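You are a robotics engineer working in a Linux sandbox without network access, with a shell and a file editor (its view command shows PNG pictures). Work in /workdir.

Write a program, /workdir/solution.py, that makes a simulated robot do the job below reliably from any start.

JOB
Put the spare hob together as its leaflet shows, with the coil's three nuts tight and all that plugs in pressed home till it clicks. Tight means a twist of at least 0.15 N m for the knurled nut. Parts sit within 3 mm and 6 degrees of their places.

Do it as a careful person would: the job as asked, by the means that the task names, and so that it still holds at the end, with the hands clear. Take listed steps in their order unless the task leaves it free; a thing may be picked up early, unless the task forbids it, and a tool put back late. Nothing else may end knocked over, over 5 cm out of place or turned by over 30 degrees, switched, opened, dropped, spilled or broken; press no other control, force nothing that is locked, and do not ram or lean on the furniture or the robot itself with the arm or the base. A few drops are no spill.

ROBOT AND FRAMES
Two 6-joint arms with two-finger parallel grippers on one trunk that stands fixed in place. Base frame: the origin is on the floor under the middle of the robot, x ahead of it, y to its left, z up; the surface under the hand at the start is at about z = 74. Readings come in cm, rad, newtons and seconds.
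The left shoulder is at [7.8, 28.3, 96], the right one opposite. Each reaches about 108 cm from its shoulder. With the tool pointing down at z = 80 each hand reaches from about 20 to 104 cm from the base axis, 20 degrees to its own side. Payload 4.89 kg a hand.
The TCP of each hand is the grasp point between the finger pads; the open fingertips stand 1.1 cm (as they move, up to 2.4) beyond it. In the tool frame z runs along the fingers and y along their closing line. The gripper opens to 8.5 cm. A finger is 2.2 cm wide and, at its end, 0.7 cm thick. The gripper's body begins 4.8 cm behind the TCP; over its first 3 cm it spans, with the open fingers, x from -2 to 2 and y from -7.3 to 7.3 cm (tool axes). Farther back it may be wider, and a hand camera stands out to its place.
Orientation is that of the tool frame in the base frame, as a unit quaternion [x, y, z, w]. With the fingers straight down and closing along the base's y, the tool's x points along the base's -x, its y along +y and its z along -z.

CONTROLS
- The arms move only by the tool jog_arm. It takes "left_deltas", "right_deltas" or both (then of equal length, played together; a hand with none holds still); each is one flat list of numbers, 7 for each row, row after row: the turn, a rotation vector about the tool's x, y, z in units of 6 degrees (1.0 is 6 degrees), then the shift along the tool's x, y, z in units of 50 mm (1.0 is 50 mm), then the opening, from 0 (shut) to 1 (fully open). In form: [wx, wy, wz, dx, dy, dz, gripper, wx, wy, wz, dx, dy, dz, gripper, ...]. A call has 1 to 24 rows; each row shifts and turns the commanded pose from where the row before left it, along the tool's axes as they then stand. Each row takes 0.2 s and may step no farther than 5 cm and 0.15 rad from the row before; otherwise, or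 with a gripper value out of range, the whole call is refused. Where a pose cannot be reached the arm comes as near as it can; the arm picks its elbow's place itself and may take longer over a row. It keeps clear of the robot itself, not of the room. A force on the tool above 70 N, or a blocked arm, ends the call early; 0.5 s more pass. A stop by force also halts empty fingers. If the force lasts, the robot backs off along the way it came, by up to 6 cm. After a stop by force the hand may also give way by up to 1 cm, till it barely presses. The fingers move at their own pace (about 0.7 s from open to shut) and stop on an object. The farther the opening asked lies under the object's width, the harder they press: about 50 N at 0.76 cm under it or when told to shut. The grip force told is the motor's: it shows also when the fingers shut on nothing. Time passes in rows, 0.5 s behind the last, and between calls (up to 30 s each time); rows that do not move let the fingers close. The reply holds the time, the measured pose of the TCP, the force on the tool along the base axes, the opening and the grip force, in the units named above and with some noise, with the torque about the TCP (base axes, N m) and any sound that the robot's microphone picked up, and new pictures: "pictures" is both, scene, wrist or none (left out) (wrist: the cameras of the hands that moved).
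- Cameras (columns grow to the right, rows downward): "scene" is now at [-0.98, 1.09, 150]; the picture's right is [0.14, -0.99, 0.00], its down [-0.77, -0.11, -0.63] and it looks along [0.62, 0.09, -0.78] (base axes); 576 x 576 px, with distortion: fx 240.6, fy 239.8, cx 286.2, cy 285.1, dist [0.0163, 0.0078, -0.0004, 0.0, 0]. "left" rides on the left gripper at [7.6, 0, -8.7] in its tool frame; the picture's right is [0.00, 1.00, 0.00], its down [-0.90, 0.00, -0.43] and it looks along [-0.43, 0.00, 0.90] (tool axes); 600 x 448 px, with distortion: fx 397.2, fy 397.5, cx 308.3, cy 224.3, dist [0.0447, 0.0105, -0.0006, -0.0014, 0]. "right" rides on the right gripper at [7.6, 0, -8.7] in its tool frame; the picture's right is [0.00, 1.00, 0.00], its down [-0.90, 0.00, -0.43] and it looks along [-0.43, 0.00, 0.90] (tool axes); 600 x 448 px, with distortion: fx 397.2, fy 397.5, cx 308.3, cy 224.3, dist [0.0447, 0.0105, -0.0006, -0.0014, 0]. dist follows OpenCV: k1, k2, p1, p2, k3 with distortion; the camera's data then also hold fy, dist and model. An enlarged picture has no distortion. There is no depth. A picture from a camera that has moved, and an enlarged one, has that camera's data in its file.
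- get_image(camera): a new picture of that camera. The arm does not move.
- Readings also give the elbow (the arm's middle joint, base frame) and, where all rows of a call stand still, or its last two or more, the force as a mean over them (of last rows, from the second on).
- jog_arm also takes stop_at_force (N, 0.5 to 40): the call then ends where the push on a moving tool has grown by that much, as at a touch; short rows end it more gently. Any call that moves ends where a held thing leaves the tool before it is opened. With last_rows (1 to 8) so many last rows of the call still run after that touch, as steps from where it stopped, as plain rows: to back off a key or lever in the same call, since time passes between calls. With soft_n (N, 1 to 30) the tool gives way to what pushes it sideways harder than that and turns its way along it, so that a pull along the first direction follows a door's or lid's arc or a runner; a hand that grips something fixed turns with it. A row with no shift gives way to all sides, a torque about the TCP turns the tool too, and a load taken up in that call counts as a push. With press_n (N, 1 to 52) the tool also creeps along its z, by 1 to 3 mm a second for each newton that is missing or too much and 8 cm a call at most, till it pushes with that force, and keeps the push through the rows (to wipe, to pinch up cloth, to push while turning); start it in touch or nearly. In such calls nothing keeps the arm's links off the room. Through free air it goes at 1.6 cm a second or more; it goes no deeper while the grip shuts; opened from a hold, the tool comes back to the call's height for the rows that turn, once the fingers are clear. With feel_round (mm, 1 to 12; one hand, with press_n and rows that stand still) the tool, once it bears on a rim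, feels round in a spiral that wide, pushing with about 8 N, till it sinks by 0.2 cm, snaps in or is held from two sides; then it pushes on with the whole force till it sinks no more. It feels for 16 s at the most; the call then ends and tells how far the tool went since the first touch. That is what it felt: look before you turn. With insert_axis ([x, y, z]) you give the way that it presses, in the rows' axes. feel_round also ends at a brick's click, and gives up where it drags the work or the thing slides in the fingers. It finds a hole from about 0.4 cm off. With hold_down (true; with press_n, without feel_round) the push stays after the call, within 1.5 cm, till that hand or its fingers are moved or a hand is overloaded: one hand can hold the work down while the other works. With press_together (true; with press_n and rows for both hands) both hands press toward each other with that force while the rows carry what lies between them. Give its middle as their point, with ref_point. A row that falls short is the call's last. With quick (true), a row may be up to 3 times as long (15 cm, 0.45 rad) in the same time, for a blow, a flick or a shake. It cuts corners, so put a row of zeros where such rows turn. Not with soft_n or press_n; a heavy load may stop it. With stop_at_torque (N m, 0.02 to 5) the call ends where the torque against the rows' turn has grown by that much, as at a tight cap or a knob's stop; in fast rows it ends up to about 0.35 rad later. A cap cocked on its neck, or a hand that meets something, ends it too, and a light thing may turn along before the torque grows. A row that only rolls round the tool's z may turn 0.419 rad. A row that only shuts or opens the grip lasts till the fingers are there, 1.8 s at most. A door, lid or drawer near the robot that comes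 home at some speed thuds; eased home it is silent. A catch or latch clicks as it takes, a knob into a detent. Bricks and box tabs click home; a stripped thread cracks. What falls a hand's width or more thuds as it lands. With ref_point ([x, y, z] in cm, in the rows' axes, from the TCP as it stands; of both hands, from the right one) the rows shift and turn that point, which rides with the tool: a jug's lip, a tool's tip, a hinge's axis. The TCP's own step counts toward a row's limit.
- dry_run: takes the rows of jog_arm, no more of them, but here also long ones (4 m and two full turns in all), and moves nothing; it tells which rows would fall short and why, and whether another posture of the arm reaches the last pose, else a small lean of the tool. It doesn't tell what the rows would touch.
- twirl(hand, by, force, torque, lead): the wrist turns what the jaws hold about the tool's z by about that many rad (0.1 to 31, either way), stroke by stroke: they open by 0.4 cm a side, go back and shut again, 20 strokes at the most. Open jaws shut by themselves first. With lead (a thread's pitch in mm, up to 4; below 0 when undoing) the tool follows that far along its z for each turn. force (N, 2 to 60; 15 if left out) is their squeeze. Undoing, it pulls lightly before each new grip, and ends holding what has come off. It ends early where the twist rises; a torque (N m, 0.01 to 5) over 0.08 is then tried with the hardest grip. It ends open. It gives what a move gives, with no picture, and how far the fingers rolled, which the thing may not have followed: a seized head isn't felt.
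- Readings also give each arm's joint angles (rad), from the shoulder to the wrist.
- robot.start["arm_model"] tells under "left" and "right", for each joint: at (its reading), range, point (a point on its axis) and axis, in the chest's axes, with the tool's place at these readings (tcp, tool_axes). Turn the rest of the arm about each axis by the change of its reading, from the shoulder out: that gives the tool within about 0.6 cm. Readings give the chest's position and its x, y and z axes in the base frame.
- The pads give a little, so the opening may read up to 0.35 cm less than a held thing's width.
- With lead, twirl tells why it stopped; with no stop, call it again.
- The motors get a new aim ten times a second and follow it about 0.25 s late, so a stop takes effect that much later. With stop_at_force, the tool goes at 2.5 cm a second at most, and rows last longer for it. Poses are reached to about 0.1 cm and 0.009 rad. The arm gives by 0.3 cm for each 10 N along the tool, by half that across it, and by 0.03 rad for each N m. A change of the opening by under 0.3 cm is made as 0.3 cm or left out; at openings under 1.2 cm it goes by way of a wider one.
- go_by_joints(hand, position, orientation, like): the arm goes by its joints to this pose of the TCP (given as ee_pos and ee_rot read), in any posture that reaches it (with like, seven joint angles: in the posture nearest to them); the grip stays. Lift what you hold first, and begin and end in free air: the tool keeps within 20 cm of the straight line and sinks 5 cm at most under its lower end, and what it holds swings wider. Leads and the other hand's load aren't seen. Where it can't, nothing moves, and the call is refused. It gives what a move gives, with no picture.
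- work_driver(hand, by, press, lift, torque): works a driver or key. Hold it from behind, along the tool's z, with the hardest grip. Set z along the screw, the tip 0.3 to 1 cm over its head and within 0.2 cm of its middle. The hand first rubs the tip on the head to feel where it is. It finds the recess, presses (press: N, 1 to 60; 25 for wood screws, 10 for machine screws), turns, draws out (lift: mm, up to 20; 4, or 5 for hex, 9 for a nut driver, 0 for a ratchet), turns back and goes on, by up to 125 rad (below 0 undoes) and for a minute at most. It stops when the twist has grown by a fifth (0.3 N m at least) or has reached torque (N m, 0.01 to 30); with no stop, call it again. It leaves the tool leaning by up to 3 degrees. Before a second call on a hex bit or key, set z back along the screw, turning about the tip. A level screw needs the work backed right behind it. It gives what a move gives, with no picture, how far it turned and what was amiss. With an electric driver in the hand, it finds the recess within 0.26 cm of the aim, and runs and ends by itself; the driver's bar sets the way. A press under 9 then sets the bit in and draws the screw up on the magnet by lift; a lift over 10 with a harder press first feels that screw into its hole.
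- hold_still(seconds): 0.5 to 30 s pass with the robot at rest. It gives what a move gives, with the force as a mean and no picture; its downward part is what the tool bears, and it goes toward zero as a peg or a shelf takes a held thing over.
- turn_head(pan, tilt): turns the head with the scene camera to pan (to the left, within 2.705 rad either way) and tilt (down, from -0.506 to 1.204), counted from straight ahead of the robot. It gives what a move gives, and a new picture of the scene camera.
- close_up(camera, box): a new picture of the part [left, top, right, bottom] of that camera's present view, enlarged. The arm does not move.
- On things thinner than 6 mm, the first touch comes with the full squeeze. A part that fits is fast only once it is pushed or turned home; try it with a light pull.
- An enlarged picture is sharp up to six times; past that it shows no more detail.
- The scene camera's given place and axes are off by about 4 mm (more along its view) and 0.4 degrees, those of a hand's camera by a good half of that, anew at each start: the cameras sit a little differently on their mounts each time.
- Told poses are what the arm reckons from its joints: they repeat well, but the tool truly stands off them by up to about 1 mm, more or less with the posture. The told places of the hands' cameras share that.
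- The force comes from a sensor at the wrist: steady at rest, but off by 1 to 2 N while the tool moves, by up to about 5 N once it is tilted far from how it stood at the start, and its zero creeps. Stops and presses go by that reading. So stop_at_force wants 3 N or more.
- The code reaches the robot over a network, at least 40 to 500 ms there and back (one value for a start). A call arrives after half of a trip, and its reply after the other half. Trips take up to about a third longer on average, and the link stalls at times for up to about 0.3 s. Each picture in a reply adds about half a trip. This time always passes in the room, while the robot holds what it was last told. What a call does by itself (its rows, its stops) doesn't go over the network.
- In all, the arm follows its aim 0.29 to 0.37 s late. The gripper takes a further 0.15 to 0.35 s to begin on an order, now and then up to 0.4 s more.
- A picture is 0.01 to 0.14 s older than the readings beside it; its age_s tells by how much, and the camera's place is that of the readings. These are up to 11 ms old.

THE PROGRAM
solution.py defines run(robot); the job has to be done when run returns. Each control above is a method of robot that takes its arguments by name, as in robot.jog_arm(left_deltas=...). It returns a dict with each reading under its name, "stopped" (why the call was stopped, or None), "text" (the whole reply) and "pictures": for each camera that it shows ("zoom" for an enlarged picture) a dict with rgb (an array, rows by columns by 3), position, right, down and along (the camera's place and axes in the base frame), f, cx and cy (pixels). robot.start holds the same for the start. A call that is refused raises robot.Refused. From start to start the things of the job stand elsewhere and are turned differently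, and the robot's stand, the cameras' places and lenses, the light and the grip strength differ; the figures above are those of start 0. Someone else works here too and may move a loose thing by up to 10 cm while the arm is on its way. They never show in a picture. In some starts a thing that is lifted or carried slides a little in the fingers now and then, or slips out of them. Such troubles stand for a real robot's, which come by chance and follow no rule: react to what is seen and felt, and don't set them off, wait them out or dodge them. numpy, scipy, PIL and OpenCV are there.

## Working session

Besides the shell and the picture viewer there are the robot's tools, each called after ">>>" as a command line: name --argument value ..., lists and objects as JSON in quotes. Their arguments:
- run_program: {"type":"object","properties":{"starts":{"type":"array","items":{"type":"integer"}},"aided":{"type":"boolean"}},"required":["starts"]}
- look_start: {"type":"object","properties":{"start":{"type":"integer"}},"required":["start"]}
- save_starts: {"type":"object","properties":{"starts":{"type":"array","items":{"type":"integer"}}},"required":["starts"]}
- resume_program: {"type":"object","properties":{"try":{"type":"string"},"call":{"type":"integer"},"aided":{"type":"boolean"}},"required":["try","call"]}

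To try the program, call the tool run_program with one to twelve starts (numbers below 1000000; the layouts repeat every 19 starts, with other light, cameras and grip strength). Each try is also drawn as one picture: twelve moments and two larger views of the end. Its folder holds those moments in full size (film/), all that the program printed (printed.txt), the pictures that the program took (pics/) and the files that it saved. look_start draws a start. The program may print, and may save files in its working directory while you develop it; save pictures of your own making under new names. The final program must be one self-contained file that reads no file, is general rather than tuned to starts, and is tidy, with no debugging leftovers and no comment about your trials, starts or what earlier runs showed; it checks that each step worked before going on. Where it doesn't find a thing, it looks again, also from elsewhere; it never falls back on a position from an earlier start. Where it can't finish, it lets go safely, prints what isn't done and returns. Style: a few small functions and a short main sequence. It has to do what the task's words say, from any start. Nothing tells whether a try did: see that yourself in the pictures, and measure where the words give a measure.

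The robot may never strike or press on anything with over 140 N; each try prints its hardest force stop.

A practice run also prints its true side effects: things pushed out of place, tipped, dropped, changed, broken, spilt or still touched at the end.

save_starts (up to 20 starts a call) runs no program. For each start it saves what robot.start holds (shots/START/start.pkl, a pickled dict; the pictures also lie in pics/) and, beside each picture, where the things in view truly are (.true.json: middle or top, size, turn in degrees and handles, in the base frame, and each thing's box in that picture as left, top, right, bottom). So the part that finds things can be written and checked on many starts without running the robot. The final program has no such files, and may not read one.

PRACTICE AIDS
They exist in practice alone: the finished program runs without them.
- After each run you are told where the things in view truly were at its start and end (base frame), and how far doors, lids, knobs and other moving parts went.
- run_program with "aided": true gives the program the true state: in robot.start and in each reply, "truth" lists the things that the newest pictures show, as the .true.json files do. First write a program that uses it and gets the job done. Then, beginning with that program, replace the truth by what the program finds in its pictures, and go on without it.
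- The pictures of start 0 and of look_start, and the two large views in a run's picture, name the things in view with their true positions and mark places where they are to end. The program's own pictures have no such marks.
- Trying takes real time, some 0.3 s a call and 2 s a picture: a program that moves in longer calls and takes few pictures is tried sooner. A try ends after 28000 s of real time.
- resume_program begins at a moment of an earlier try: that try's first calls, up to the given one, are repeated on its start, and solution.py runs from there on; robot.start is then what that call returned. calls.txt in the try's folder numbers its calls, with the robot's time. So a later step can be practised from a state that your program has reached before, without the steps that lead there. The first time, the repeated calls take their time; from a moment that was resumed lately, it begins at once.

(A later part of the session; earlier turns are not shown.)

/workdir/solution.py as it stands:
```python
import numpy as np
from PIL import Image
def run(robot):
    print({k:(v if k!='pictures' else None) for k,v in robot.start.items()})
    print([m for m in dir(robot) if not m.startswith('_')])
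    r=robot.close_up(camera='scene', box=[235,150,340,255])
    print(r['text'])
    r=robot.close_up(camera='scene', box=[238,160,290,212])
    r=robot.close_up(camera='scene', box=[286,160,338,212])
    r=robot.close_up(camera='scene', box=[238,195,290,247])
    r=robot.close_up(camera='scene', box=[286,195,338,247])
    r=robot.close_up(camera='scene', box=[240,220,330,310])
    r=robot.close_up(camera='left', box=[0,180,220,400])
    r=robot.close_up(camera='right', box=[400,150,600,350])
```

View /workdir/tmp/sc0.png

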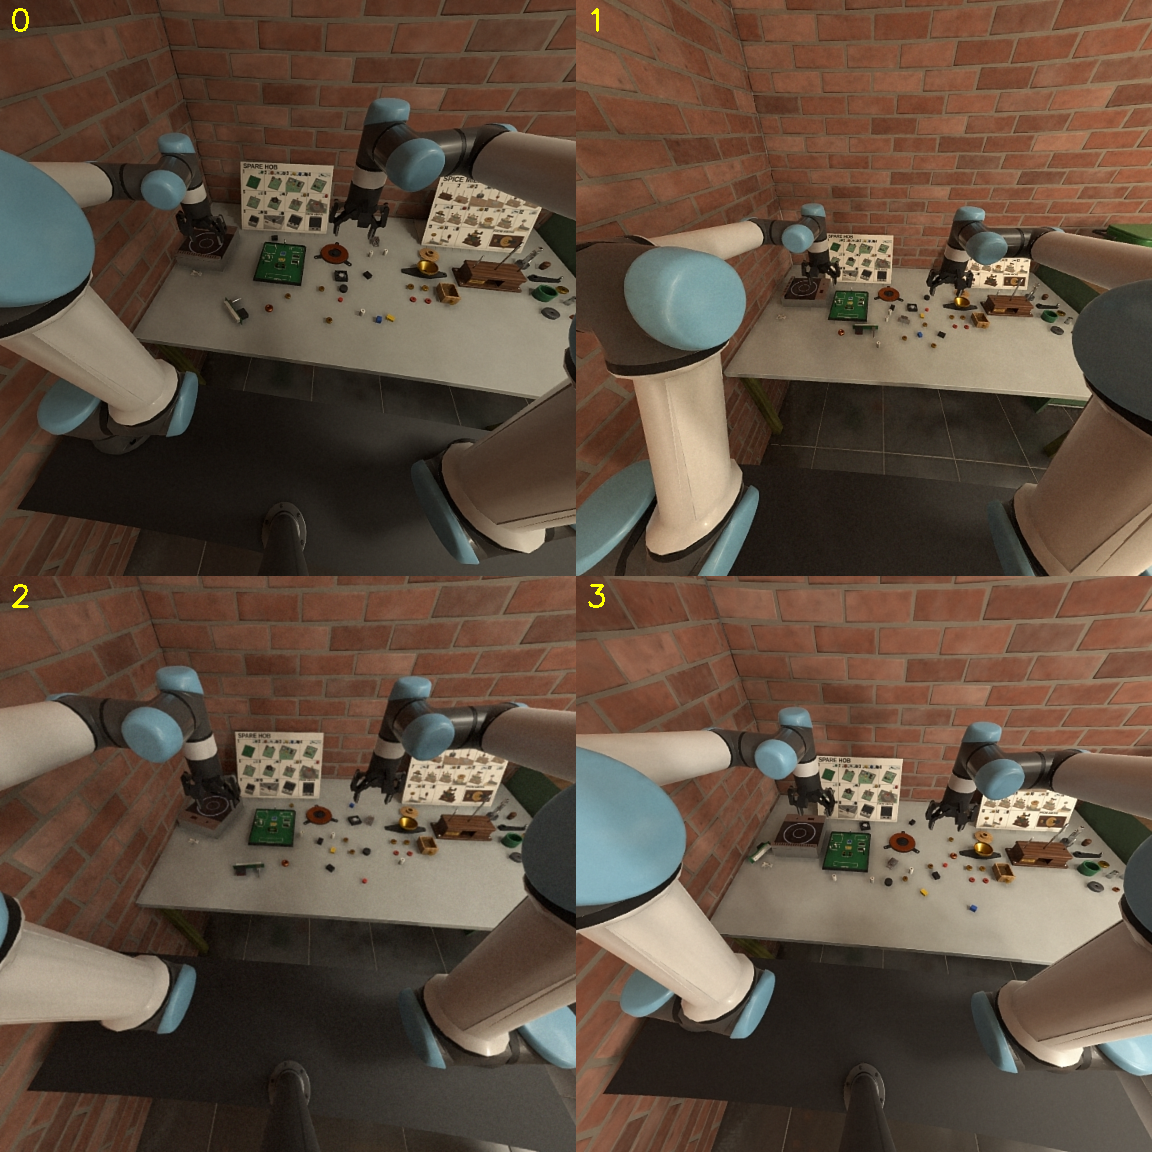

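View /workdir/tmp/sc4.png

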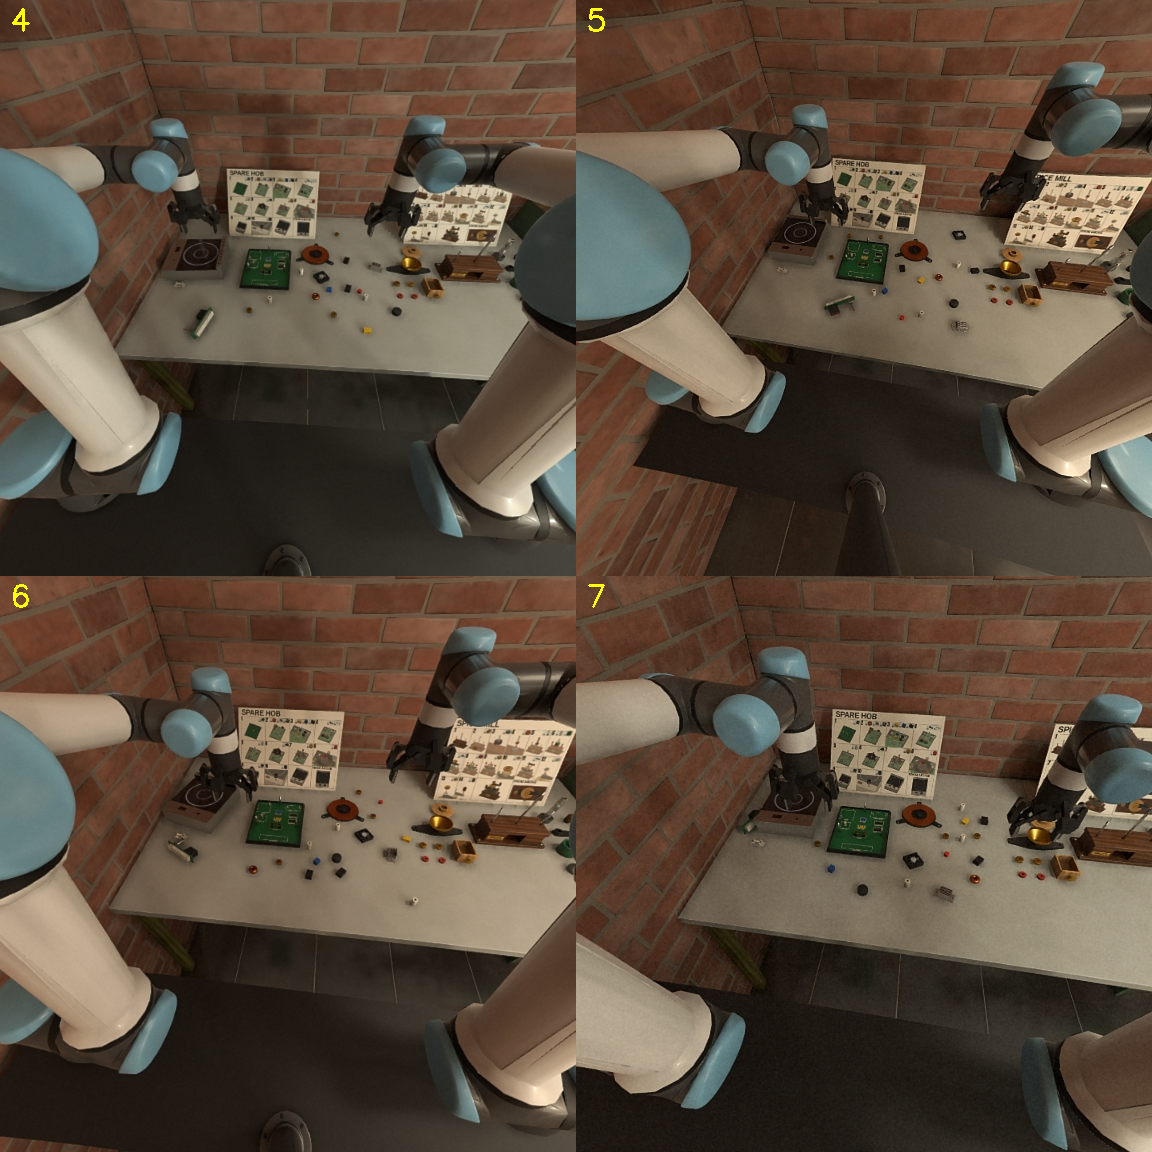

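```bash
cd /workdir; cat > tmp/t.py <<'E'
import pickle, numpy as np, json
from collections import defaultdict
T=defaultdict(list)
for s in range(19):
    seen={}
    for c in ['scene','left','right']:
        for t in json.load(open(f'shots/{s}/pics/000_{c}.true.json'))['things']:
            seen[(t['name'],tuple(t['centre']))]=t
    for t in seen.values(): T[t['name']].append((s,t))
for n,l in T.items():
    print('==',n,l[0][1]['size'],len(l), set(k for s,t in l for k in t))
    print('; '.join(f"{s}:({t['centre'][0]:.0f},{t['centre'][1]:.0f},{t['centre'][2]}) y{t['yaw']:.0f} t{t['tilt']}" for s,t in l))
E
python3 tmp/t.py; python3 -c "
import cv2,scipy,numpy,PIL;print(cv2.__version__,scipy.__version__,numpy.__version__,PIL.__version__)"; python3 -c "import matplotlib"; python3 -c "import torch"; python3 -c "import sklearn"; which gcc g++ cc
```

```text
== fan [5.0, 5.0, 1.5] 19 {'foot_top_z', 'size', 'yaw', 'centre', 'box', 'tilt', 'name'}
0:(68,-13,74.7) y96 t0; 1:(87,-21,74.7) y0 t0; 2:(84,-25,74.7) y-72 t0; 3:(85,7,74.7) y-75 t0; 4:(73,-10,74.7) y122 t0; 5:(91,-30,74.7) y104 t0; 6:(74,-20,74.7) y-148 t0; 7:(65,-6,74.7) y-148 t0; 8:(90,-20,74.7) y165 t0; 9:(98,-28,74.7) y119 t0; 10:(82,-27,74.7) y114 t0; 11:(41,-26,74.7) y-112 t0; 12:(67,-23,74.7) y-178 t0; 13:(88,-26,74.7) y-103 t0; 14:(68,1,74.7) y-36 t0; 15:(79,-8,74.7) y80 t0; 16:(93,-18,74.7) y28 t0; 17:(98,-7,74.7) y84 t0; 18:(82,-16,74.7) y-9 t0
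== heat sink [6.0, 2.8, 2.4] 19 {'foot_top_z', 'size', 'yaw', 'centre', 'box', 'tilt', 'name'}
0:(93,-29,75.2) y-175 t0; 1:(77,-16,75.2) y72 t0; 2:(84,-32,75.2) y161 t0; 3:(61,-7,75.2) y145 t0; 4:(80,-33,75.2) y68 t0; 5:(41,-26,75.2) y94 t0; 6:(66,-29,75.2) y-7 t0; 7:(53,-16,75.2) y71 t0; 8:(51,10,75.2) y-155 t0; 9:(56,-30,75.2) y-176 t0; 10:(55,-22,75.2) y-16 t0; 11:(67,-5,75.2) y47 t0; 12:(38,-4,75.2) y118 t0; 13:(56,-24,75.2) y-33 t0; 14:(47,-6,75.2) y-153 t0; 15:(79,3,75.2) y-83 t0; 16:(61,-13,75.2) y175 t0; 17:(53,-8,75.2) y100 t0; 18:(71,-4,75.2) y50 t0
== copper choke [3.0, 3.0, 1.4] 19 {'foot_top_z', 'size', 'yaw', 'centre', 'box', 'tilt', 'name'}
0:(48,14,74.7) y-77 t0; 1:(67,15,74.7) y-35 t0; 2:(56,6,74.7) y156 t0; 3:(68,-35,74.7) y-7 t0; 4:(62,-7,74.7) y111 t0; 5:(63,-19,74.7) y110 t0; 6:(54,18,74.7) y-96 t0; 7:(61,-25,74.7) y-59 t0; 8:(59,16,74.7) y-173 t0; 9:(68,31,74.7) y65 t0; 10:(95,7,74.7) y-29 t0; 11:(58,-26,74.7) y-100 t0; 12:(50,15,74.7) y-80 t0; 13:(52,-10,74.7) y160 t0; 14:(80,-26,74.7) y120 t0; 15:(71,-12,74.7) y-108 t0; 16:(66,-7,74.7) y151 t0; 17:(47,20,74.7) y19 t0; 18:(74,-25,74.7) y132 t0
== copper coil [17.0, 14.8, 1.7] 19 {'foot_top_z', 'size', 'yaw', 'centre', 'box', 'tilt', 'name'}
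0:(82,-10,74.9) y-99 t0; 1:(100,-9,74.9) y-92 t0; 2:(88,-8,74.9) y-80 t0; 3:(76,-12,74.9) y-96 t0; 4:(88,-8,74.9) y-95 t0; 5:(78,-9,74.9) y-93 t0; 6:(88,-12,74.9) y-91 t0; 7:(90,-7,74.9) y-89 t0; 8:(80,-2,74.9) y-73 t0; 9:(94,-9,74.9) y-89 t0; 10:(88,-9,74.9) y-90 t0; 11:(84,-11,74.9) y-90 t0; 12:(79,-8,74.9) y-85 t0; 13:(87,-10,74.9) y-100 t0; 14:(84,-5,74.9) y-94 t0; 15:(94,-3,74.9) y-87 t0; 16:(77,-9,74.9) y-92 t0; 17:(84,6,74.9) y-91 t0; 18:(95,-13,74.9) y-102 t0
== white spacer [1.6, 1.6, 2.8] 57 {'foot_top_z', 'size', 'yaw', 'centre', 'box', 'tilt', 'name'}
0:(50,-20,75.4) y-115 t0; 0:(84,-32,75.4) y-63 t0; 0:(82,-26,75.4) y78 t0; 1:(61,-2,75.4) y-32 t0; 1:(77,-7,75.4) y137 t0; 1:(82,-8,75.4) y-12 t0; 2:(72,-0,75.4) y146 t0; 2:(60,-41,75.4) y-163 t0; 2:(72,-14,75.4) y-27 t0; 3:(57,-15,75.4) y-111 t0; 3:(51,1,75.4) y125 t0; 3:(51,17,75.4) y-53 t0; 4:(59,10,75.4) y168 t0; 4:(75,-1,75.4) y132 t0; 4:(62,-26,75.4) y34 t0; 5:(70,-27,75.4) y-69 t0; 5:(43,-12,75.4) y62 t0; 5:(50,6,75.4) y91 t0; 6:(76,-10,75.4) y12 t0; 6:(46,-33,75.4) y82 t0; 6:(66,0,75.4) y130 t0; 7:(78,-22,75.4) y151 t0; 7:(55,-4,75.4) y50 t0; 7:(95,-23,75.4) y33 t0; 8:(63,-15,75.4) y-116 t0; 8:(98,-16,75.4) y38 t0; 8:(58,2,75.4) y169 t0; 9:(76,-24,75.4) y-37 t0; 9:(67,-17,75.4) y-114 t0; 9:(64,-24,75.4) y136 t0; 10:(102,-30,75.4) y-104 t0; 10:(56,-31,75.4) y-155 t0; 10:(78,-5,75.4) y129 t0; 11:(72,-33,75.4) y-177 t0; 11:(60,-4,75.4) y131 t0; 11:(74,-5,75.4) y-177 t0; 12:(58,-31,75.4) y51 t0; 12:(47,7,75.4) y52 t0; 12:(60,-21,75.4) y-4 t0; 13:(61,12,75.4) y37 t0; 13:(54,0,75.4) y-68 t0; 13:(61,-3,75.4) y-166 t0; 14:(46,4,75.4) y-102 t0; 14:(53,8,75.4) y-73 t0; 14:(58,-19,75.4) y-119 t0; 15:(65,15,75.4) y60 t0; 15:(62,-11,75.4) y138 t0; 15:(96,-33,75.4) y-122 t0; 16:(89,-27,75.4) y178 t0; 16:(65,-21,75.4)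 y-93 t0; 16:(68,-36,75.4) y-149 t0; 17:(63,9,75.4) y1 t0; 17:(72,14,75.4) y-141 t0; 17:(59,7,75.4) y-57 t0; 18:(62,-10,75.4) y146 t0; 18:(63,-25,75.4) y-125 t0; 18:(94,-28,75.4) y-9 t0
== glass-topped cover [20.0, 23.8, 7.4] 19 {'foot_top_z', 'size', 'yaw', 'centre', 'tilt', 'name'}
0:(76,47,77.7) y87 t0; 1:(94,38,77.7) y2 t0; 2:(82,43,77.7) y-109 t0; 3:(73,36,77.7) y91 t0; 4:(79,43,77.7) y-175 t0; 5:(73,45,77.7) y-91 t0; 6:(83,44,77.7) y-106 t0; 7:(83,40,77.7) y-90 t0; 8:(90,52,77.7) y2 t0; 9:(88,43,77.7) y-73 t0; 10:(81,39,77.7) y-100 t0; 11:(80,42,77.7) y169 t0; 12:(72,41,77.7) y-86 t0; 13:(81,43,77.7) y-20 t0; 14:(77,44,77.7) y78 t0; 15:(86,49,77.7) y-91 t0; 16:(70,38,77.7) y178 t0; 17:(78,58,77.7) y-172 t0; 18:(94,39,77.7) y-5 t0
== black capacitor [3.0, 1.6, 2.2] 38 {'foot_top_z', 'size', 'yaw', 'centre', 'box', 'tilt', 'name'}
0:(88,19,74.8) y105 t90; 0:(70,-24,74.8) y40 t90; 1:(69,-32,74.8) y-123 t90; 1:(86,-10,74.8) y162 t90; 2:(55,-12,74.8) y48 t90; 2:(69,-8,74.8) y-21 t90; 3:(90,-18,74.8) y-41 t90; 3:(56,-26,74.8) y-159 t90; 4:(84,-21,74.8) y158 t90; 4:(67,-20,74.8) y-18 t90; 5:(65,-4,74.8) y13 t90; 5:(69,-34,74.8) y-75 t90; 6:(55,-11,74.8) y142 t90; 6:(54,-1,74.8) y-10 t90; 7:(68,-27,74.8) y-39 t90; 7:(89,-31,74.8) y-3 t90; 8:(56,-3,74.8) y81 t90; 8:(58,-12,74.8) y-3 t90; 9:(84,-23,74.8) y133 t90; 9:(81,-29,74.8) y-62 t90; 10:(66,-4,74.8) y7 t90; 10:(73,-23,74.8) y-95 t90; 11:(53,23,74.8) y-14 t90; 11:(59,-18,74.8) y117 t90; 12:(82,-26,74.8) y70 t90; 12:(66,-31,74.8) y-13 t90; 13:(60,19,74.8) y-53 t90; 13:(74,-24,74.8) y81 t90; 14:(53,-15,74.8) y-112 t90; 14:(76,-16,74.8) y164 t90; 15:(55,5,74.8) y122 t90; 15:(78,-23,74.8) y13 t90; 16:(51,22,74.8) y59 t90; 16:(53,-15,74.8) y-24 t90; 17:(66,1,74.8) y-178 t90; 17:(78,-7,74.8) y94 t90; 18:(82,-28,74.8) y165 t90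; 18:(60,-4,74.8) y-76 t90
== blue relay [2.0, 1.6, 1.8] 19 {'foot_top_z', 'size', 'yaw', 'centre', 'box', 'tilt', 'name'}
0:(48,-26,74.9) y-9 t0; 1:(68,-22,74.9) y-160 t0; 2:(95,-24,74.9) y57 t0; 3:(41,-37,74.9) y-121 t0; 4:(66,-13,74.9) y-95 t0; 5:(52,2,74.9) y-36 t0; 6:(59,-3,74.9) y-38 t0; 7:(58,20,74.9) y157 t0; 8:(60,30,74.9) y-9 t0; 9:(100,4,74.9) y156 t0; 10:(60,16,74.9) y17 t0; 11:(67,-18,74.9) y-142 t0; 12:(55,-7,74.9) y-142 t0; 13:(67,-32,74.9) y-10 t0; 14:(89,10,74.9) y12 t0; 15:(74,33,74.9) y72 t0; 16:(83,18,74.9) y157 t0; 17:(64,-4,74.9) y-52 t0; 18:(66,20,74.9) y163 t0
== yellow filter [2.6, 1.2, 1.7] 19 {'foot_top_z', 'size', 'yaw', 'centre', 'box', 'tilt', 'name'}
0:(50,-30,74.6) y62 t90; 1:(81,-25,74.6) y168 t90; 2:(64,-14,74.6) y-17 t90; 3:(47,-20,74.6) y41 t90; 4:(48,-25,74.6) y-92 t90; 5:(60,-12,74.6) y141 t90; 6:(74,-35,74.6) y-112 t90; 7:(88,-24,74.6) y143 t90; 8:(68,-25,74.6) y142 t90; 9:(55,-5,74.6) y158 t90; 10:(67,-12,74.6) y24 t90; 11:(47,13,74.6) y5 t90; 12:(60,-6,74.6) y-39 t90; 13:(75,-5,74.6) y-84 t90; 14:(59,3,74.6) y-1 t90; 15:(64,-16,74.6) y-73 t90; 16:(75,-21,74.6) y3 t90; 17:(61,-13,74.6) y-155 t90; 18:(76,-20,74.6) y-89 t90
== fuse [3.2, 0.6, 0.6] 18 {'foot_top_z', 'size', 'yaw', 'centre', 'tilt', 'name'}
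0:(61,48,75.2) y-90 t9; 1:(76,48,75.2) y-90 t9; 2:(66,48,75.2) y-90 t9; 3:(56,48,75.2) y-90 t9; 4:(66,48,75.2) y-90 t9; 5:(56,48,75.2) y-90 t9; 6:(66,48,75.2) y-90 t9; 7:(66,48,75.2) y-90 t9; 8:(71,58,75.2) y-90 t9; 9:(71,48,75.2) y-90 t9; 10:(66,48,75.2) y-90 t9; 11:(61,48,75.2) y-90 t9; 12:(56,48,75.2) y-90 t9; 13:(66,48,75.2) y-90 t9; 14:(61,53,75.2) y-90 t9; 15:(71,53,75.2) y-90 t9; 17:(61,63,75.2) y-90 t9; 18:(76,48,75.2) y-90 t9
== control board [12.4, 3.2, 6.9] 19 {'foot_top_z', 'size', 'yaw', 'centre', 'box', 'tilt', 'name'}
0:(46,25,75.2) y45 t100; 1:(68,4,75.2) y-88 t100; 2:(51,20,75.2) y-81 t100; 3:(63,55,75.2) y157 t100; 4:(48,35,75.2) y164 t100; 5:(41,18,75.2) y-57 t100; 6:(60,44,75.2) y60 t100; 7:(76,55,75.2) y164 t100; 8:(68,42,75.2) y-5 t100; 9:(57,35,75.2) y-107 t100; 10:(57,26,75.2) y114 t100; 11:(54,35,75.2) y150 t100; 12:(49,30,75.2) y98 t100; 13:(49,30,75.2) y-163 t100; 14:(44,26,75.2) y119 t100; 15:(56,51,75.2) y136 t100; 16:(46,5,75.2) y-14 t100; 17:(47,50,75.2) y68 t100; 18:(68,41,75.2) y86 t100
== knurled nut [2.1, 2.1, 1.4] 39 {'foot_top_z', 'size', 'yaw', 'centre', 'box', 'tilt', 'name'}
0:(60,-5,74.7) y-84 t0; 0:(46,-8,74.7) y-143 t0; 1:(75,-26,74.7) y-105 t0; 1:(66,-15,74.7) y-96 t0; 2:(64,-22,74.7) y165 t0; 2:(71,-20,74.7) y-176 t0; 3:(53,-12,74.7) y143 t0; 3:(60,-24,74.7) y-148 t0; 4:(103,-18,74.7) y38 t0; 4:(54,18,74.7) y46 t0; 5:(66,28,74.7) y16 t0; 5:(82,23,74.7) y-105 t0; 6:(58,10,74.7) y-118 t0; 6:(85,-24,74.7) y-171 t0; 7:(68,27,74.7) y102 t0; 7:(78,-17,74.7) y50 t0; 8:(100,6,74.7) y-140 t0; 8:(97,12,74.7) y-98 t0; 9:(75,-19,74.7) y-39 t0; 9:(71,-26,74.7) y-79 t0; 10:(77,-10,74.7) y169 t0; 10:(100,-19,74.7) y145 t0; 11:(57,9,74.7) y80 t0; 11:(89,4,74.7) y-23 t0; 12:(76,-21,74.7) y-171 t0; 12:(49,-22,74.7) y94 t0; 13:(68,-4,74.7) y-171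 t0; 13:(94,11,74.7) y-177 t0; 14:(98,-13,74.7) y13 t0; 14:(48,-21,74.7) y23 t0; 15:(67,-22,74.7) y-110 t0; 15:(83,-15,74.7) y-118 t0; 16:(61,-24,74.7) y40 t0; 16:(70,-31,74.7) y-166 t0; 16:(56,-21,74.7) y167 t0; 17:(73,-12,74.7) y7 t0; 17:(58,1,74.7) y-12 t0; 18:(66,6,74.7) y-110 t0; 18:(64,13,74.7) y-32 t0
4.12.0 1.16.1 2.3.5 12.3.0Traceback (most recent call last):
  File "<string>", line 1, in <module>
    import matplotlib
ModuleNotFoundError: No module named 'matplotlib'
Traceback (most recent call last):
  File "<string>", line 1, in <module>
    import torch
ModuleNotFoundError: No module named 'torch'
Traceback (most recent call last):
  File "<string>", line 1, in <module>
    import sklearn
ModuleNotFoundError: No module named 'sklearn'
which: no gcc in (/usr/local/sbin:/usr/local/bin:/usr/sbin:/usr/bin:/sbin:/bin)
which: no g++ in (/usr/local/sbin:/usr/local/bin:/usr/sbin:/usr/bin:/sbin:/bin)
which: no cc in (/usr/local/sbin:/usr/local/bin:/usr/sbin:/usr/bin:/sbin:/bin)
```

```bash
cd /workdir; mkdir -p dev; cat > dev/base0.py <<'E'
import numpy as np, cv2, pickle, time
from scipy.spatial.transform import Rotation as Rot
CAMP=np.array([7.6,0,-8.7])
def Rz(a): return Rot.from_euler('z',a,degrees=True).as_matrix()
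def Ry(a): return Rot.from_euler('y',a,degrees=True).as_matrix()
def Rx(a): return Rot.from_euler('x',a,degrees=True).as_matrix()
DOWN=np.diag([-1.,1,-1])
def down(yaw=0,tilt=0): return Rz(yaw)@DOWN@Ry(tilt)
class Bot:
    def __init__(s,robot):
        s.r=robot; s.last=robot.start; s.g={h:min(1,robot.start[h+'_finger_gap']/8.5) for h in('left','right')}; s.log=[]
    def pose(s,h): return np.array(s.last[h+'_ee_pos']),Rot.from_quat(s.last[h+'_ee_rot']).as_matrix()
    def call(s,name,**k):
        t=time.time()
        r=getattr(s.r,name)(**k)
        if 'left_ee_pos' in r: s.last=r
        s.dt=time.time()-t
        return r
    def move(s,h,p=None,R=None,g=None,step=4.,tail=0,pictures='none',**k):
        p0,R0=s.pose(h)
        p=p0 if p is None else np.array(p,float); R=R0 if R is None else R
        if g is not None: s.g[h]=g/8.5
        rv=Rot.from_matrix(R0.T@R).as_rotvec()
        n=max(1,int(np.ceil(max(np.linalg.norm(p-p0)/step,np.linalg.norm(rv)/0.14))))
        rows=[];Rc=R0
        for i in range(n):
            rows.append(list(rv/n/np.radians(6))+list(Rc.T@(p-p0)/n/5)+[s.g[h]])
            Rc=Rc@Rot.from_rotvec(rv/n).as_matrix()
        rows+=[[0]*6+[s.g[h]]]*tail
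        for i in range(0,len(rows),24):
            r=s.call('jog_arm',**{h+'_deltas':[float(x) for row in rows[i:i+24] for x in row]},pictures=pictures,**k)
            if r['stopped']: break
        q,Q=s.pose(h)
        print(f"t={r['time']:.1f} rt={s.dt:.1f}",h,'n',n,'to',p.round(2),'err',(q-p).round(2),np.degrees(Rot.from_matrix(Q@R.T).as_rotvec()).round(2),'F',r[h+'_force'],'gap',r[h+'_finger_gap'],r[h+'_gripper_force'],r['stopped'])
        return r
    def aim(s,h,target,dist,yaw=0,tilt=0,**k):
        R=down(yaw,tilt); al=R@np.array([-.432,0,.902])
        return s.move(h,np.array(target)-al*dist-R@CAMP,R,**k)
    def shot(s,h,name,box=None):
        r=s.call('get_image',camera=h) if box is None else s.call('close_up',camera=h,box=box)
        pic=r['pictures'][h if box is None else 'zoom']
        pic=dict(pic); pic['pose']=s.pose(h) if h!='scene' else None; pic['truth']=r.get('truth'); pic['joints']=s.last.get(h+'_joint angles')
        pickle.dump(pic,open(name+'.pkl','wb'))
        cv2.imwrite(name+'.png',pic['rgb'][:,:,::-1])
        print(name,pic['rgb'].shape,'rt',round(s.dt,1),[t['name'] for t in r.get('truth',[])] if box is None else '')
        return pic
    def zoom(s,h,name,z,c=(308,224)):
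        w,hh=300/z,224/z
        return s.shot(h,name,[int(c[0]-w),int(c[1]-hh),int(c[0]+w),int(c[1]+hh)])
E
cat dev/base0.py > solution.py; cat >> solution.py <<'E'
def run(robot):
    b=Bot(robot)
    b.move('right',[55,-30,107])
    b.move('left',[55,25,105])
    r=b.aim('left',[72,13,75],30,0,25.6); print(r['text']); print(r.keys())
    p=b.shot('left','board_top'); print(p['truth'])
    for i,c in enumerate([(230,130),(386,130),(230,240),(386,240),(230,350),(386,350)]): b.zoom('left',f'board_top{i}',3,c)
    b.move('left',[55,25,105],down())
    b.aim('left',[100,15,88],40,0,-35)
    b.shot('left','leaf')
    b.move('left',[55,25,105],down())
    b.aim('left',[76,46.7,78],36,0,0); p=b.shot('left','cover'); b.zoom('left','cover_z',1.6); print(p['truth'])
    b.aim('left',[60.8,47.8,75],22,0,0); p=b.shot('left','fuse'); b.zoom('left','fuse_z',4); print(p['truth'])
    b.aim('left',[45.6,25.2,75],25,0,0); b.shot('left','ctl'); b.zoom('left','ctl_z',2)
    b.aim('left',[45.6,25.2,75],25,45,-20); b.zoom('left','ctl_z2',2)
    b.aim('left',[45.6,25.2,75],25,-45,-20); b.zoom('left','ctl_z3',2)
    b.aim('left',[45.6,25.2,75],25,135,-20); b.zoom('left','ctl_z4',2)
    b.move('left',[55,35,105],down())
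    b.aim('right',[58,-12.5,75],22,0,0); p=b.shot('right','knob'); b.zoom('right','knob_z',2.5); print(p['truth'])
    b.aim('right',[67.8,-12.7,75],22,0,0); b.zoom('right','fan_z',4)
    b.aim('right',[82.4,-9.9,75],28,0,0); b.zoom('right','coil_z',1.8)
    b.aim('right',[92.6,-28.7,75],22,0,0); b.zoom('right','sink_z',4)
    b.aim('right',[69.9,-23.6,75],22,-50,-10); b.zoom('right','cap_z',6)
    b.aim('right',[69.9,-23.6,75],22,130,-10); b.zoom('right','cap_z2',6)
    b.move('right',None,down(60))
    b.aim('right',[49.8,-28,75],22,-28,-10); b.zoom('right','filt_z',4)
E
```

```text
(no output)
```

>>> run_program --starts '[0]' --aided true

```text
start 0: the program ran to its end; ended at 61 s after 46 calls; force stops 0; side effects: none; picture: runs/003_start0/film.png
truly, at the start (base frame, cm): fan middle [67.8, -12.7, 74.7], turned 96.0 degrees; heat sink middle [92.6, -28.7, 75.2], turned -175.0 degrees; copper choke middle [47.6, 14.1, 74.7], turned -77.0 degrees; copper coil middle [82.4, -9.9, 74.9], turned -99.0 degrees; white spacer middle [50.2, -20.1, 75.4], turned -115.0 degrees; white spacer middle [84.5, -32.2, 75.4], turned -63.0 degrees; white spacer middle [82.5, -25.7, 75.4], turned 78.0 degrees; glass-topped cover middle [75.9, 46.7, 77.7], turned 87.0 degrees; black capacitor middle [87.8, 19.0, 74.8], turned 105.0 degrees; black capacitor middle [69.9, -23.6, 74.8], turned 40.0 degrees; blue relay middle [48.4, -26.1, 74.9], turned -9.0 degrees; yellow filter middle [49.8, -30.4, 74.6], turned 62.0 degrees; fuse middle [60.8, 47.8, 75.2], turned -90.0 degrees; control board middle [45.6, 25.2, 75.2], turned 45.0 degrees; knurled nut middle [59.7, -5.0, 74.7], turned -84.0 degrees; knurled nut middle [45.5, -8.3, 74.7], turned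 -143.0 degrees
truly, at the end (base frame, cm): fan middle [67.8, -12.7, 74.7], turned 96.0 degrees; heat sink middle [92.6, -28.7, 75.2], turned -175.0 degrees; copper choke middle [47.6, 14.1, 74.7], turned -77.0 degrees; copper coil middle [82.4, -9.9, 74.9], turned -99.0 degrees; white spacer middle [50.2, -20.1, 75.4], turned -115.0 degrees; white spacer middle [84.5, -32.2, 75.4], turned -63.0 degrees; white spacer middle [82.5, -25.7, 75.4], turned 78.0 degrees; glass-topped cover middle [75.9, 46.7, 77.7], turned 87.0 degrees; black capacitor middle [87.8, 19.0, 74.8], turned 105.0 degrees; black capacitor middle [69.9, -23.6, 74.8], turned 40.0 degrees; blue relay middle [48.4, -26.1, 74.9], turned -9.0 degrees; yellow filter middle [49.8, -30.4, 74.6], turned 62.0 degrees; fuse middle [60.8, 47.8, 75.2], turned -90.0 degrees; control board middle [45.6, 25.2, 75.2], turned 45.0 degrees; knurled nut middle [59.7, -5.0, 74.7], turned -84.0 degrees; knurled nut middle [45.5, -8.3, 74.7], turned -143.0 degrees
: [1.6, 1.6, 2.8], 'yaw': -63.0, 'tilt': 0, 'foot_top_z': [74.0, 76.8]}, {'name': 'white spacer', 'centre': [82.5, -25.7, 75.4], 'size': [1.6, 1.6, 2.8], 'yaw': 78.0, 'tilt': 0, 'foot_top_z': [74.0, 76.8]}, {'name': 'glass-topped cover', 'centre': [75.9, 46.7, 77.7], 'size': [20.0, 23.8, 7.4], 'yaw': 87.0, 'tilt': 0, 'foot_top_z': [74.0, 81.4]}, {'name': 'black capacitor', 'centre': [87.8, 19.0, 74.8], 'size': [3.0, 1.6, 2.2], 'yaw': 105.0, 'tilt': 90, 'foot_top_z': [74.0, 75.6]}, {'name': 'black capacitor', 'centre': [69.9, -23.6, 74.8], 'size': [3.0, 1.6, 2.2], 'yaw': 40.0, 'tilt': 90, 'foot_top_z': [74.0, 75.6]}, {'name': 'blue relay', 'centre': [48.4, -26.1, 74.9], 'size': [2.0, 1.6, 1.8], 'yaw': -9.0, 'tilt': 0, 'foot_top_z': [74.0, 75.8]}, {'name':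 'yellow filter', 'centre': [49.8, -30.4, 74.6], 'size': [2.6, 1.2, 1.7], 'yaw': 62.0, 'tilt': 90, 'foot_top_z': [74.0, 75.2]}, {'name': 'fuse', 'centre': [60.8, 47.8, 75.2], 'size': [3.2, 0.6, 0.6], 'yaw': -90.0, 'tilt': 9, 'foot_top_z': [74.8, 75.6]}, {'name': 'control board', 'centre': [45.6, 25.2, 75.2], 'size': [12.4, 3.2, 6.9], 'yaw': 45.0, 'tilt': 100, 'foot_top_z': [73.0, 77.4]}, {'name': 'knurled nut', 'centre': [59.7, -5.0, 74.7], 'size': [2.1, 2.1, 1.4], 'yaw': -84.0, 'tilt': 0, 'foot_top_z': [74.0, 75.4]}, {'name': 'knurled nut', 'centre': [45.5, -8.3, 74.7], 'size': [2.1, 2.1, 1.4], 'yaw': -143.0, 'tilt': 0, 'foot_top_z': [74.0, 75.4]}]
t=42.2 rt=0.9 right n 3 to [ 65.9  -12.7   86.14] err [-0.01 -0.09 -0.14] [0.   0.11 0.11] F [-0.7, 0.3, -0.1] gap 8.53 0.0 None
fan_z (447, 600, 3) rt 0.5 
t=44.0 rt=0.9 right n 4 to [77.9  -9.9  91.56] err [-0.02 -0.03  0.09] [0.   0.   0.11] F [0.0, 0.5, -0.1] gap 8.53 0.2 None
coil_z (447, 600, 3) rt 0.5 
t=46.3 rt=1.2 right n 6 to [ 90.7  -28.7   86.14] err [-0.09 -0.08 -0.04] [ 0.23  0.23 -0.34] F [-0.4, 0.9, 0.2] gap 8.53 0.1 None
sink_z (447, 600, 3) rt 0.6 
t=49.0 rt=1.4 right n 7 to [ 67.45 -20.68  85.64] err [-0.06  0.05 -0.19] [-0.02 -0.24  0.13] F [-0.6, 0.5, 0.0] gap 8.53 0.0 None
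cap_z (447, 600, 3) rt 0.4 
t=54.6 rt=3.0 right n 23 to [ 72.35 -26.52  85.64] err [-0.03 -0.03  0.01] [0.17 0.05 0.  ] F [-1.3, 0.5, 0.6] gap 8.53 0.1 None
cap_z2 (447, 600, 3) rt 0.6 
t=57.5 rt=1.5 right n 9 to [ 72.32 -26.55  85.65] err [ 0.05 -0.01  0.04] [-0.18 -0.37  0.1 ] F [-0.2, 0.6, 0.1] gap 8.53 0.0 None
t=60.6 rt=1.8 right n 12 to [ 46.44 -26.21  85.64] err [0.02 0.07 0.11] [-0.05  0.19 -0.14] F [-0.3, 0.6, -0.4] gap 8.53 0.0 None
filt_z (447, 600, 3) rt 0.6
```

```bash
cd /workdir; ls runs/003_start0; cut -c1-220 runs/003_start0/printed.txt | head -50
```

```text
board_top.pkl
board_top.png
board_top0.pkl
board_top0.png
board_top1.pkl
board_top1.png
board_top2.pkl
board_top2.png
board_top3.pkl
board_top3.png
board_top4.pkl
board_top4.png
board_top5.pkl
board_top5.png
calls.txt
cap_z.pkl
cap_z.png
cap_z2.pkl
cap_z2.png
coil_z.pkl
coil_z.png
cover.pkl
cover.png
cover_z.pkl
cover_z.png
ctl.pkl
ctl.png
ctl_z.pkl
ctl_z.png
ctl_z2.pkl
ctl_z2.png
ctl_z3.pkl
ctl_z3.png
ctl_z4.pkl
ctl_z4.png
fan_z.pkl
fan_z.png
film
film.png
filt_z.pkl
filt_z.png
fuse.pkl
fuse.png
fuse_z.pkl
fuse_z.png
knob.pkl
knob.png
knob_z.pkl
knob_z.png
leaf.pkl
leaf.png
pics
printed.txt
sink_z.pkl
sink_z.png
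solution.py
t=1.9 rt=1.0 right n 5 to [ 55. -30. 107.] err [-0.02 -0.03 -0.03] [ 0.11 -0.    0.  ] F [-0.5, 0.5, 0.6] gap 8.53 0.0 None
t=3.3 rt=0.8 left n 3 to [ 55.  25. 105.] err [-0.04  0.05  0.02] [ 0.23 -0.11  0.11] F [0.5, 0.8, 0.2] gap 8.53 0.0 None
t=5.6 rt=1.2 left n 7 to [75.1  13.   93.87] err [-0.01 -0.05 -0.08] [-0.14  0.05 -0.09] F [1.9, 0.6, 0.7] gap 8.53 0.0 None
time: 5.6
left_ee_pos: [75.09, 12.95, 93.79]
left_ee_rot: [0.001, 0.975, -0.001, -0.222]
left_force: [1.9, 0.6, 0.7]
left_torque: [-0.1, 0.18, 0.04]
left_finger_gap: 8.53
left_gripper_force: 0.0
left_joint angles: [0.19, 0.983, 0.0, 0.583, 1.126, 1.487, 0.169]
left_elbow: [40.6, 34.6, 119.6]
right_ee_pos: [55.01, -29.98, 106.95]
right_ee_rot: [0.0, 1.0, 0.0, 0.001]
right_force: [-0.2, 1.0, 0.0]
right_torque: [-0.14, -0.03, 0.01]
right_finger_gap: 8.53
right_gripper_force: 0.1
right_joint angles: [-0.03, 0.002, 0.0, 1.758, 1.761, 1.571, -0.03]
right_elbow: [6.11, -41.3, 138.51]
left joints allow a turn about the tool's z of: [3.142, -2.793]
chest position: [0.02, 0.0, 95.99]
chest axes: [[1.0, -0.0001, 0.0], [0.0001, 1.0, -0.0001], [0.0, 0.0001, 1.0]]
head pan, tilt: [0.141, 0.888]
dict_keys(['stopped', 'text', 'time', 'left_ee_pos', 'left_ee_rot', 'left_force', 'left_torque', 'left_finger_gap', 'left_gripper_force', 'left_joint angles', 'left_elbow', 'right_ee_pos', 'right_ee_rot', 'right_force', 
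board_top (448, 600, 3) rt 0.7 ['fan', 'heat sink', 'copper choke', 'copper coil', 'white spacer', 'white spacer', 'white spacer', 'glass-topped cover', 'black capacitor', 'black capacitor', 'blue relay', 'yellow filter'
[{'name': 'fan', 'centre': [67.8, -12.7, 74.7], 'size': [5.0, 5.0, 1.5], 'yaw': 96.0, 'tilt': 0, 'foot_top_z': [74.0, 75.5]}, {'name': 'heat sink', 'centre': [92.6, -28.7, 75.2], 'size': [6.0, 2.8, 2.4], 'yaw': -175.0, '
board_top0 (447, 600, 3) rt 0.5 
board_top1 (447, 600, 3) rt 0.4 
board_top2 (447, 600, 3) rt 0.4 
board_top3 (447, 600, 3) rt 0.4 
board_top4 (447, 600, 3) rt 0.4 
board_top5 (447, 600, 3) rt 0.4 
t=9.7 rt=1.3 left n 7 to [ 55.  25. 105.] err [-0.02 -0.01  0.04] [-0.23  0.23 -0.11] F [0.7, 0.4, 0.9] gap 8.53 0.1 None
t=11.8 rt=1.2 left n 6 to [ 76.37  15.   104.88] err [0.02 0.02 0.07] [ 0.18 -0.02  0.18] F [-3.4, -1.4, -0.6] gap 8.53 0.1 None
leaf (448, 600, 3) rt 0.7 ['fan', 'heat sink', 'copper choke', 'copper coil', 'white spacer', 'white spacer', 'white spacer', 'glass-topped cover', 'black capacitor', 'black capacitor', 'blue relay', 'yellow filter', 'co
t=14.0 rt=1.1 left n 6 to [ 55.  25. 105.] err [-0.02  0.02  0.01] [-0.11 -0.34  0.  ] F [0.2, 0.2, 0.5] gap 8.53 0.1 None
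t=17.1 rt=1.6 left n 7 to [ 68.05  46.7  101.77] err [-1.43 -3.62  0.3 ] [ 0.    0.46 -0.34] F [0.0, 0.2, -0.2] gap 8.53 0.0 stopped in row 7 (left hand): the arm was blocked (forearm on something outside); the commanded
cover (448, 600, 3) rt 0.7 ['fan', 'heat sink', 'copper choke', 'copper coil', 'white spacer', 'white spacer', 'white spacer', 'glass-topped cover', 'black capacitor', 'black capacitor', 'blue relay', 'yellow filter', 'f
cover_z (447, 600, 3) rt 0.5 
[{'name': 'fan', 'centre': [67.8, -12.7, 74.7], 'size': [5.0, 5.0, 1.5], 'yaw': 96.0, 'tilt': 0, 'foot_top_z': [74.0, 75.5]}, {'name': 'heat sink', 'centre': [92.6, -28.7, 75.2], 'size': [6.0, 2.8, 2.4], 'yaw': -175.0, '
t=18.9 rt=0.7 left n 5 to [58.9  47.8  86.14] err [ 5.77 -3.56 11.88] [ 0.    0.46 -0.34] F [0.0, -0.2, 0.6] gap 8.53 0.0 stopped in row 3 (left hand): the arm was blocked; the commanded pose is now the measured one
fuse (448, 600, 3) rt 0.5 ['fan', 'heat sink', 'copper choke', 'copper coil', 'white spacer', 'white spacer', 'white spacer', 'glass-topped cover', 'black capacitor', 'black capacitor', 'blue relay', 'yellow filter', 'fu
fuse_z (447, 600, 3) rt 0.5 
[{'name': 'fan', 'centre': [67.8, -12.7, 74.7], 'size': [5.0, 5.0, 1.5], 'yaw': 96.0, 'tilt': 0, 'foot_top_z': [74.0, 75.5]}, {'name': 'heat sink', 'centre': [92.6, -28.7, 75.2], 'size': [6.0, 2.8, 2.4], 'yaw': -175.0, '
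t=21.8 rt=1.4 left n 8 to [42.4  25.2  88.85] err [-0.08  0.04  0.1 ] [-0.11  0.11  0.11] F [0.1, 0.8, 0.8] gap 8.53 0.0 None
ctl (448, 600, 3) rt 0.5 ['fan', 'heat sink', 'copper choke', 'copper coil', 'white spacer', 'white spacer', 'white spacer', 'glass-topped cover', 'black capacitor', 'black capacitor', 'blue relay', 'yellow filter', 'fus
ctl_z (447, 600, 3) rt 0.5 
t=24.5 rt=1.3 left n 7 to [40.12 19.72 86.92] err [0.04 0.02 0.02] [ 0.04 -0.17 -0.12] F [-0.7, 0.1, 0.6] gap 8.53 0.2 None
ctl_z2 (447, 600, 3) rt 0.5 
```

```bash
cd /workdir; cat > dev/mont.py <<'E'
import sys,cv2,numpy as np
# usage: mont.py out cols scale files...
out,cols,sc=sys.argv[1],int(sys.argv[2]),float(sys.argv[3])
ims=[]
for f in sys.argv[4:]:
    im=cv2.imread(f)
    if im is None: print('missing',f); continue
    im=cv2.resize(im,None,fx=sc,fy=sc,interpolation=cv2.INTER_AREA if sc<1 else cv2.INTER_CUBIC)
    im=(255*(im/255.)**0.75).astype(np.uint8)
    cv2.putText(im,f.split('/')[-1][:-4],(4,14),0,0.45,(0,255,255),1); ims.append(im)
H=max(i.shape[0] for i in ims);W=max(i.shape[1] for i in ims)
rows=(len(ims)+cols-1)//cols
M=np.zeros((H*rows,W*cols,3),np.uint8)
for k,i in enumerate(ims): M[k//cols*H:k//cols*H+i.shape[0],k%cols*W:k%cols*W+i.shape[1]]=i
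cv2.imwrite(out,M)
E
R=runs/003_start0; python3 dev/mont.py tmp/a.png 2 1 $R/board_top[0-5].png; python3 dev/mont.py tmp/b.png 2 1 $R/{cover,fuse_z,ctl_z,ctl_z2,ctl_z3,ctl_z4}.png;  python3 dev/mont.py tmp/c.png 2 1 $R/{knob_z,fan_z,coil_z,sink_z,cap_z,cap_z2}.png
```

```text
(no output)
```

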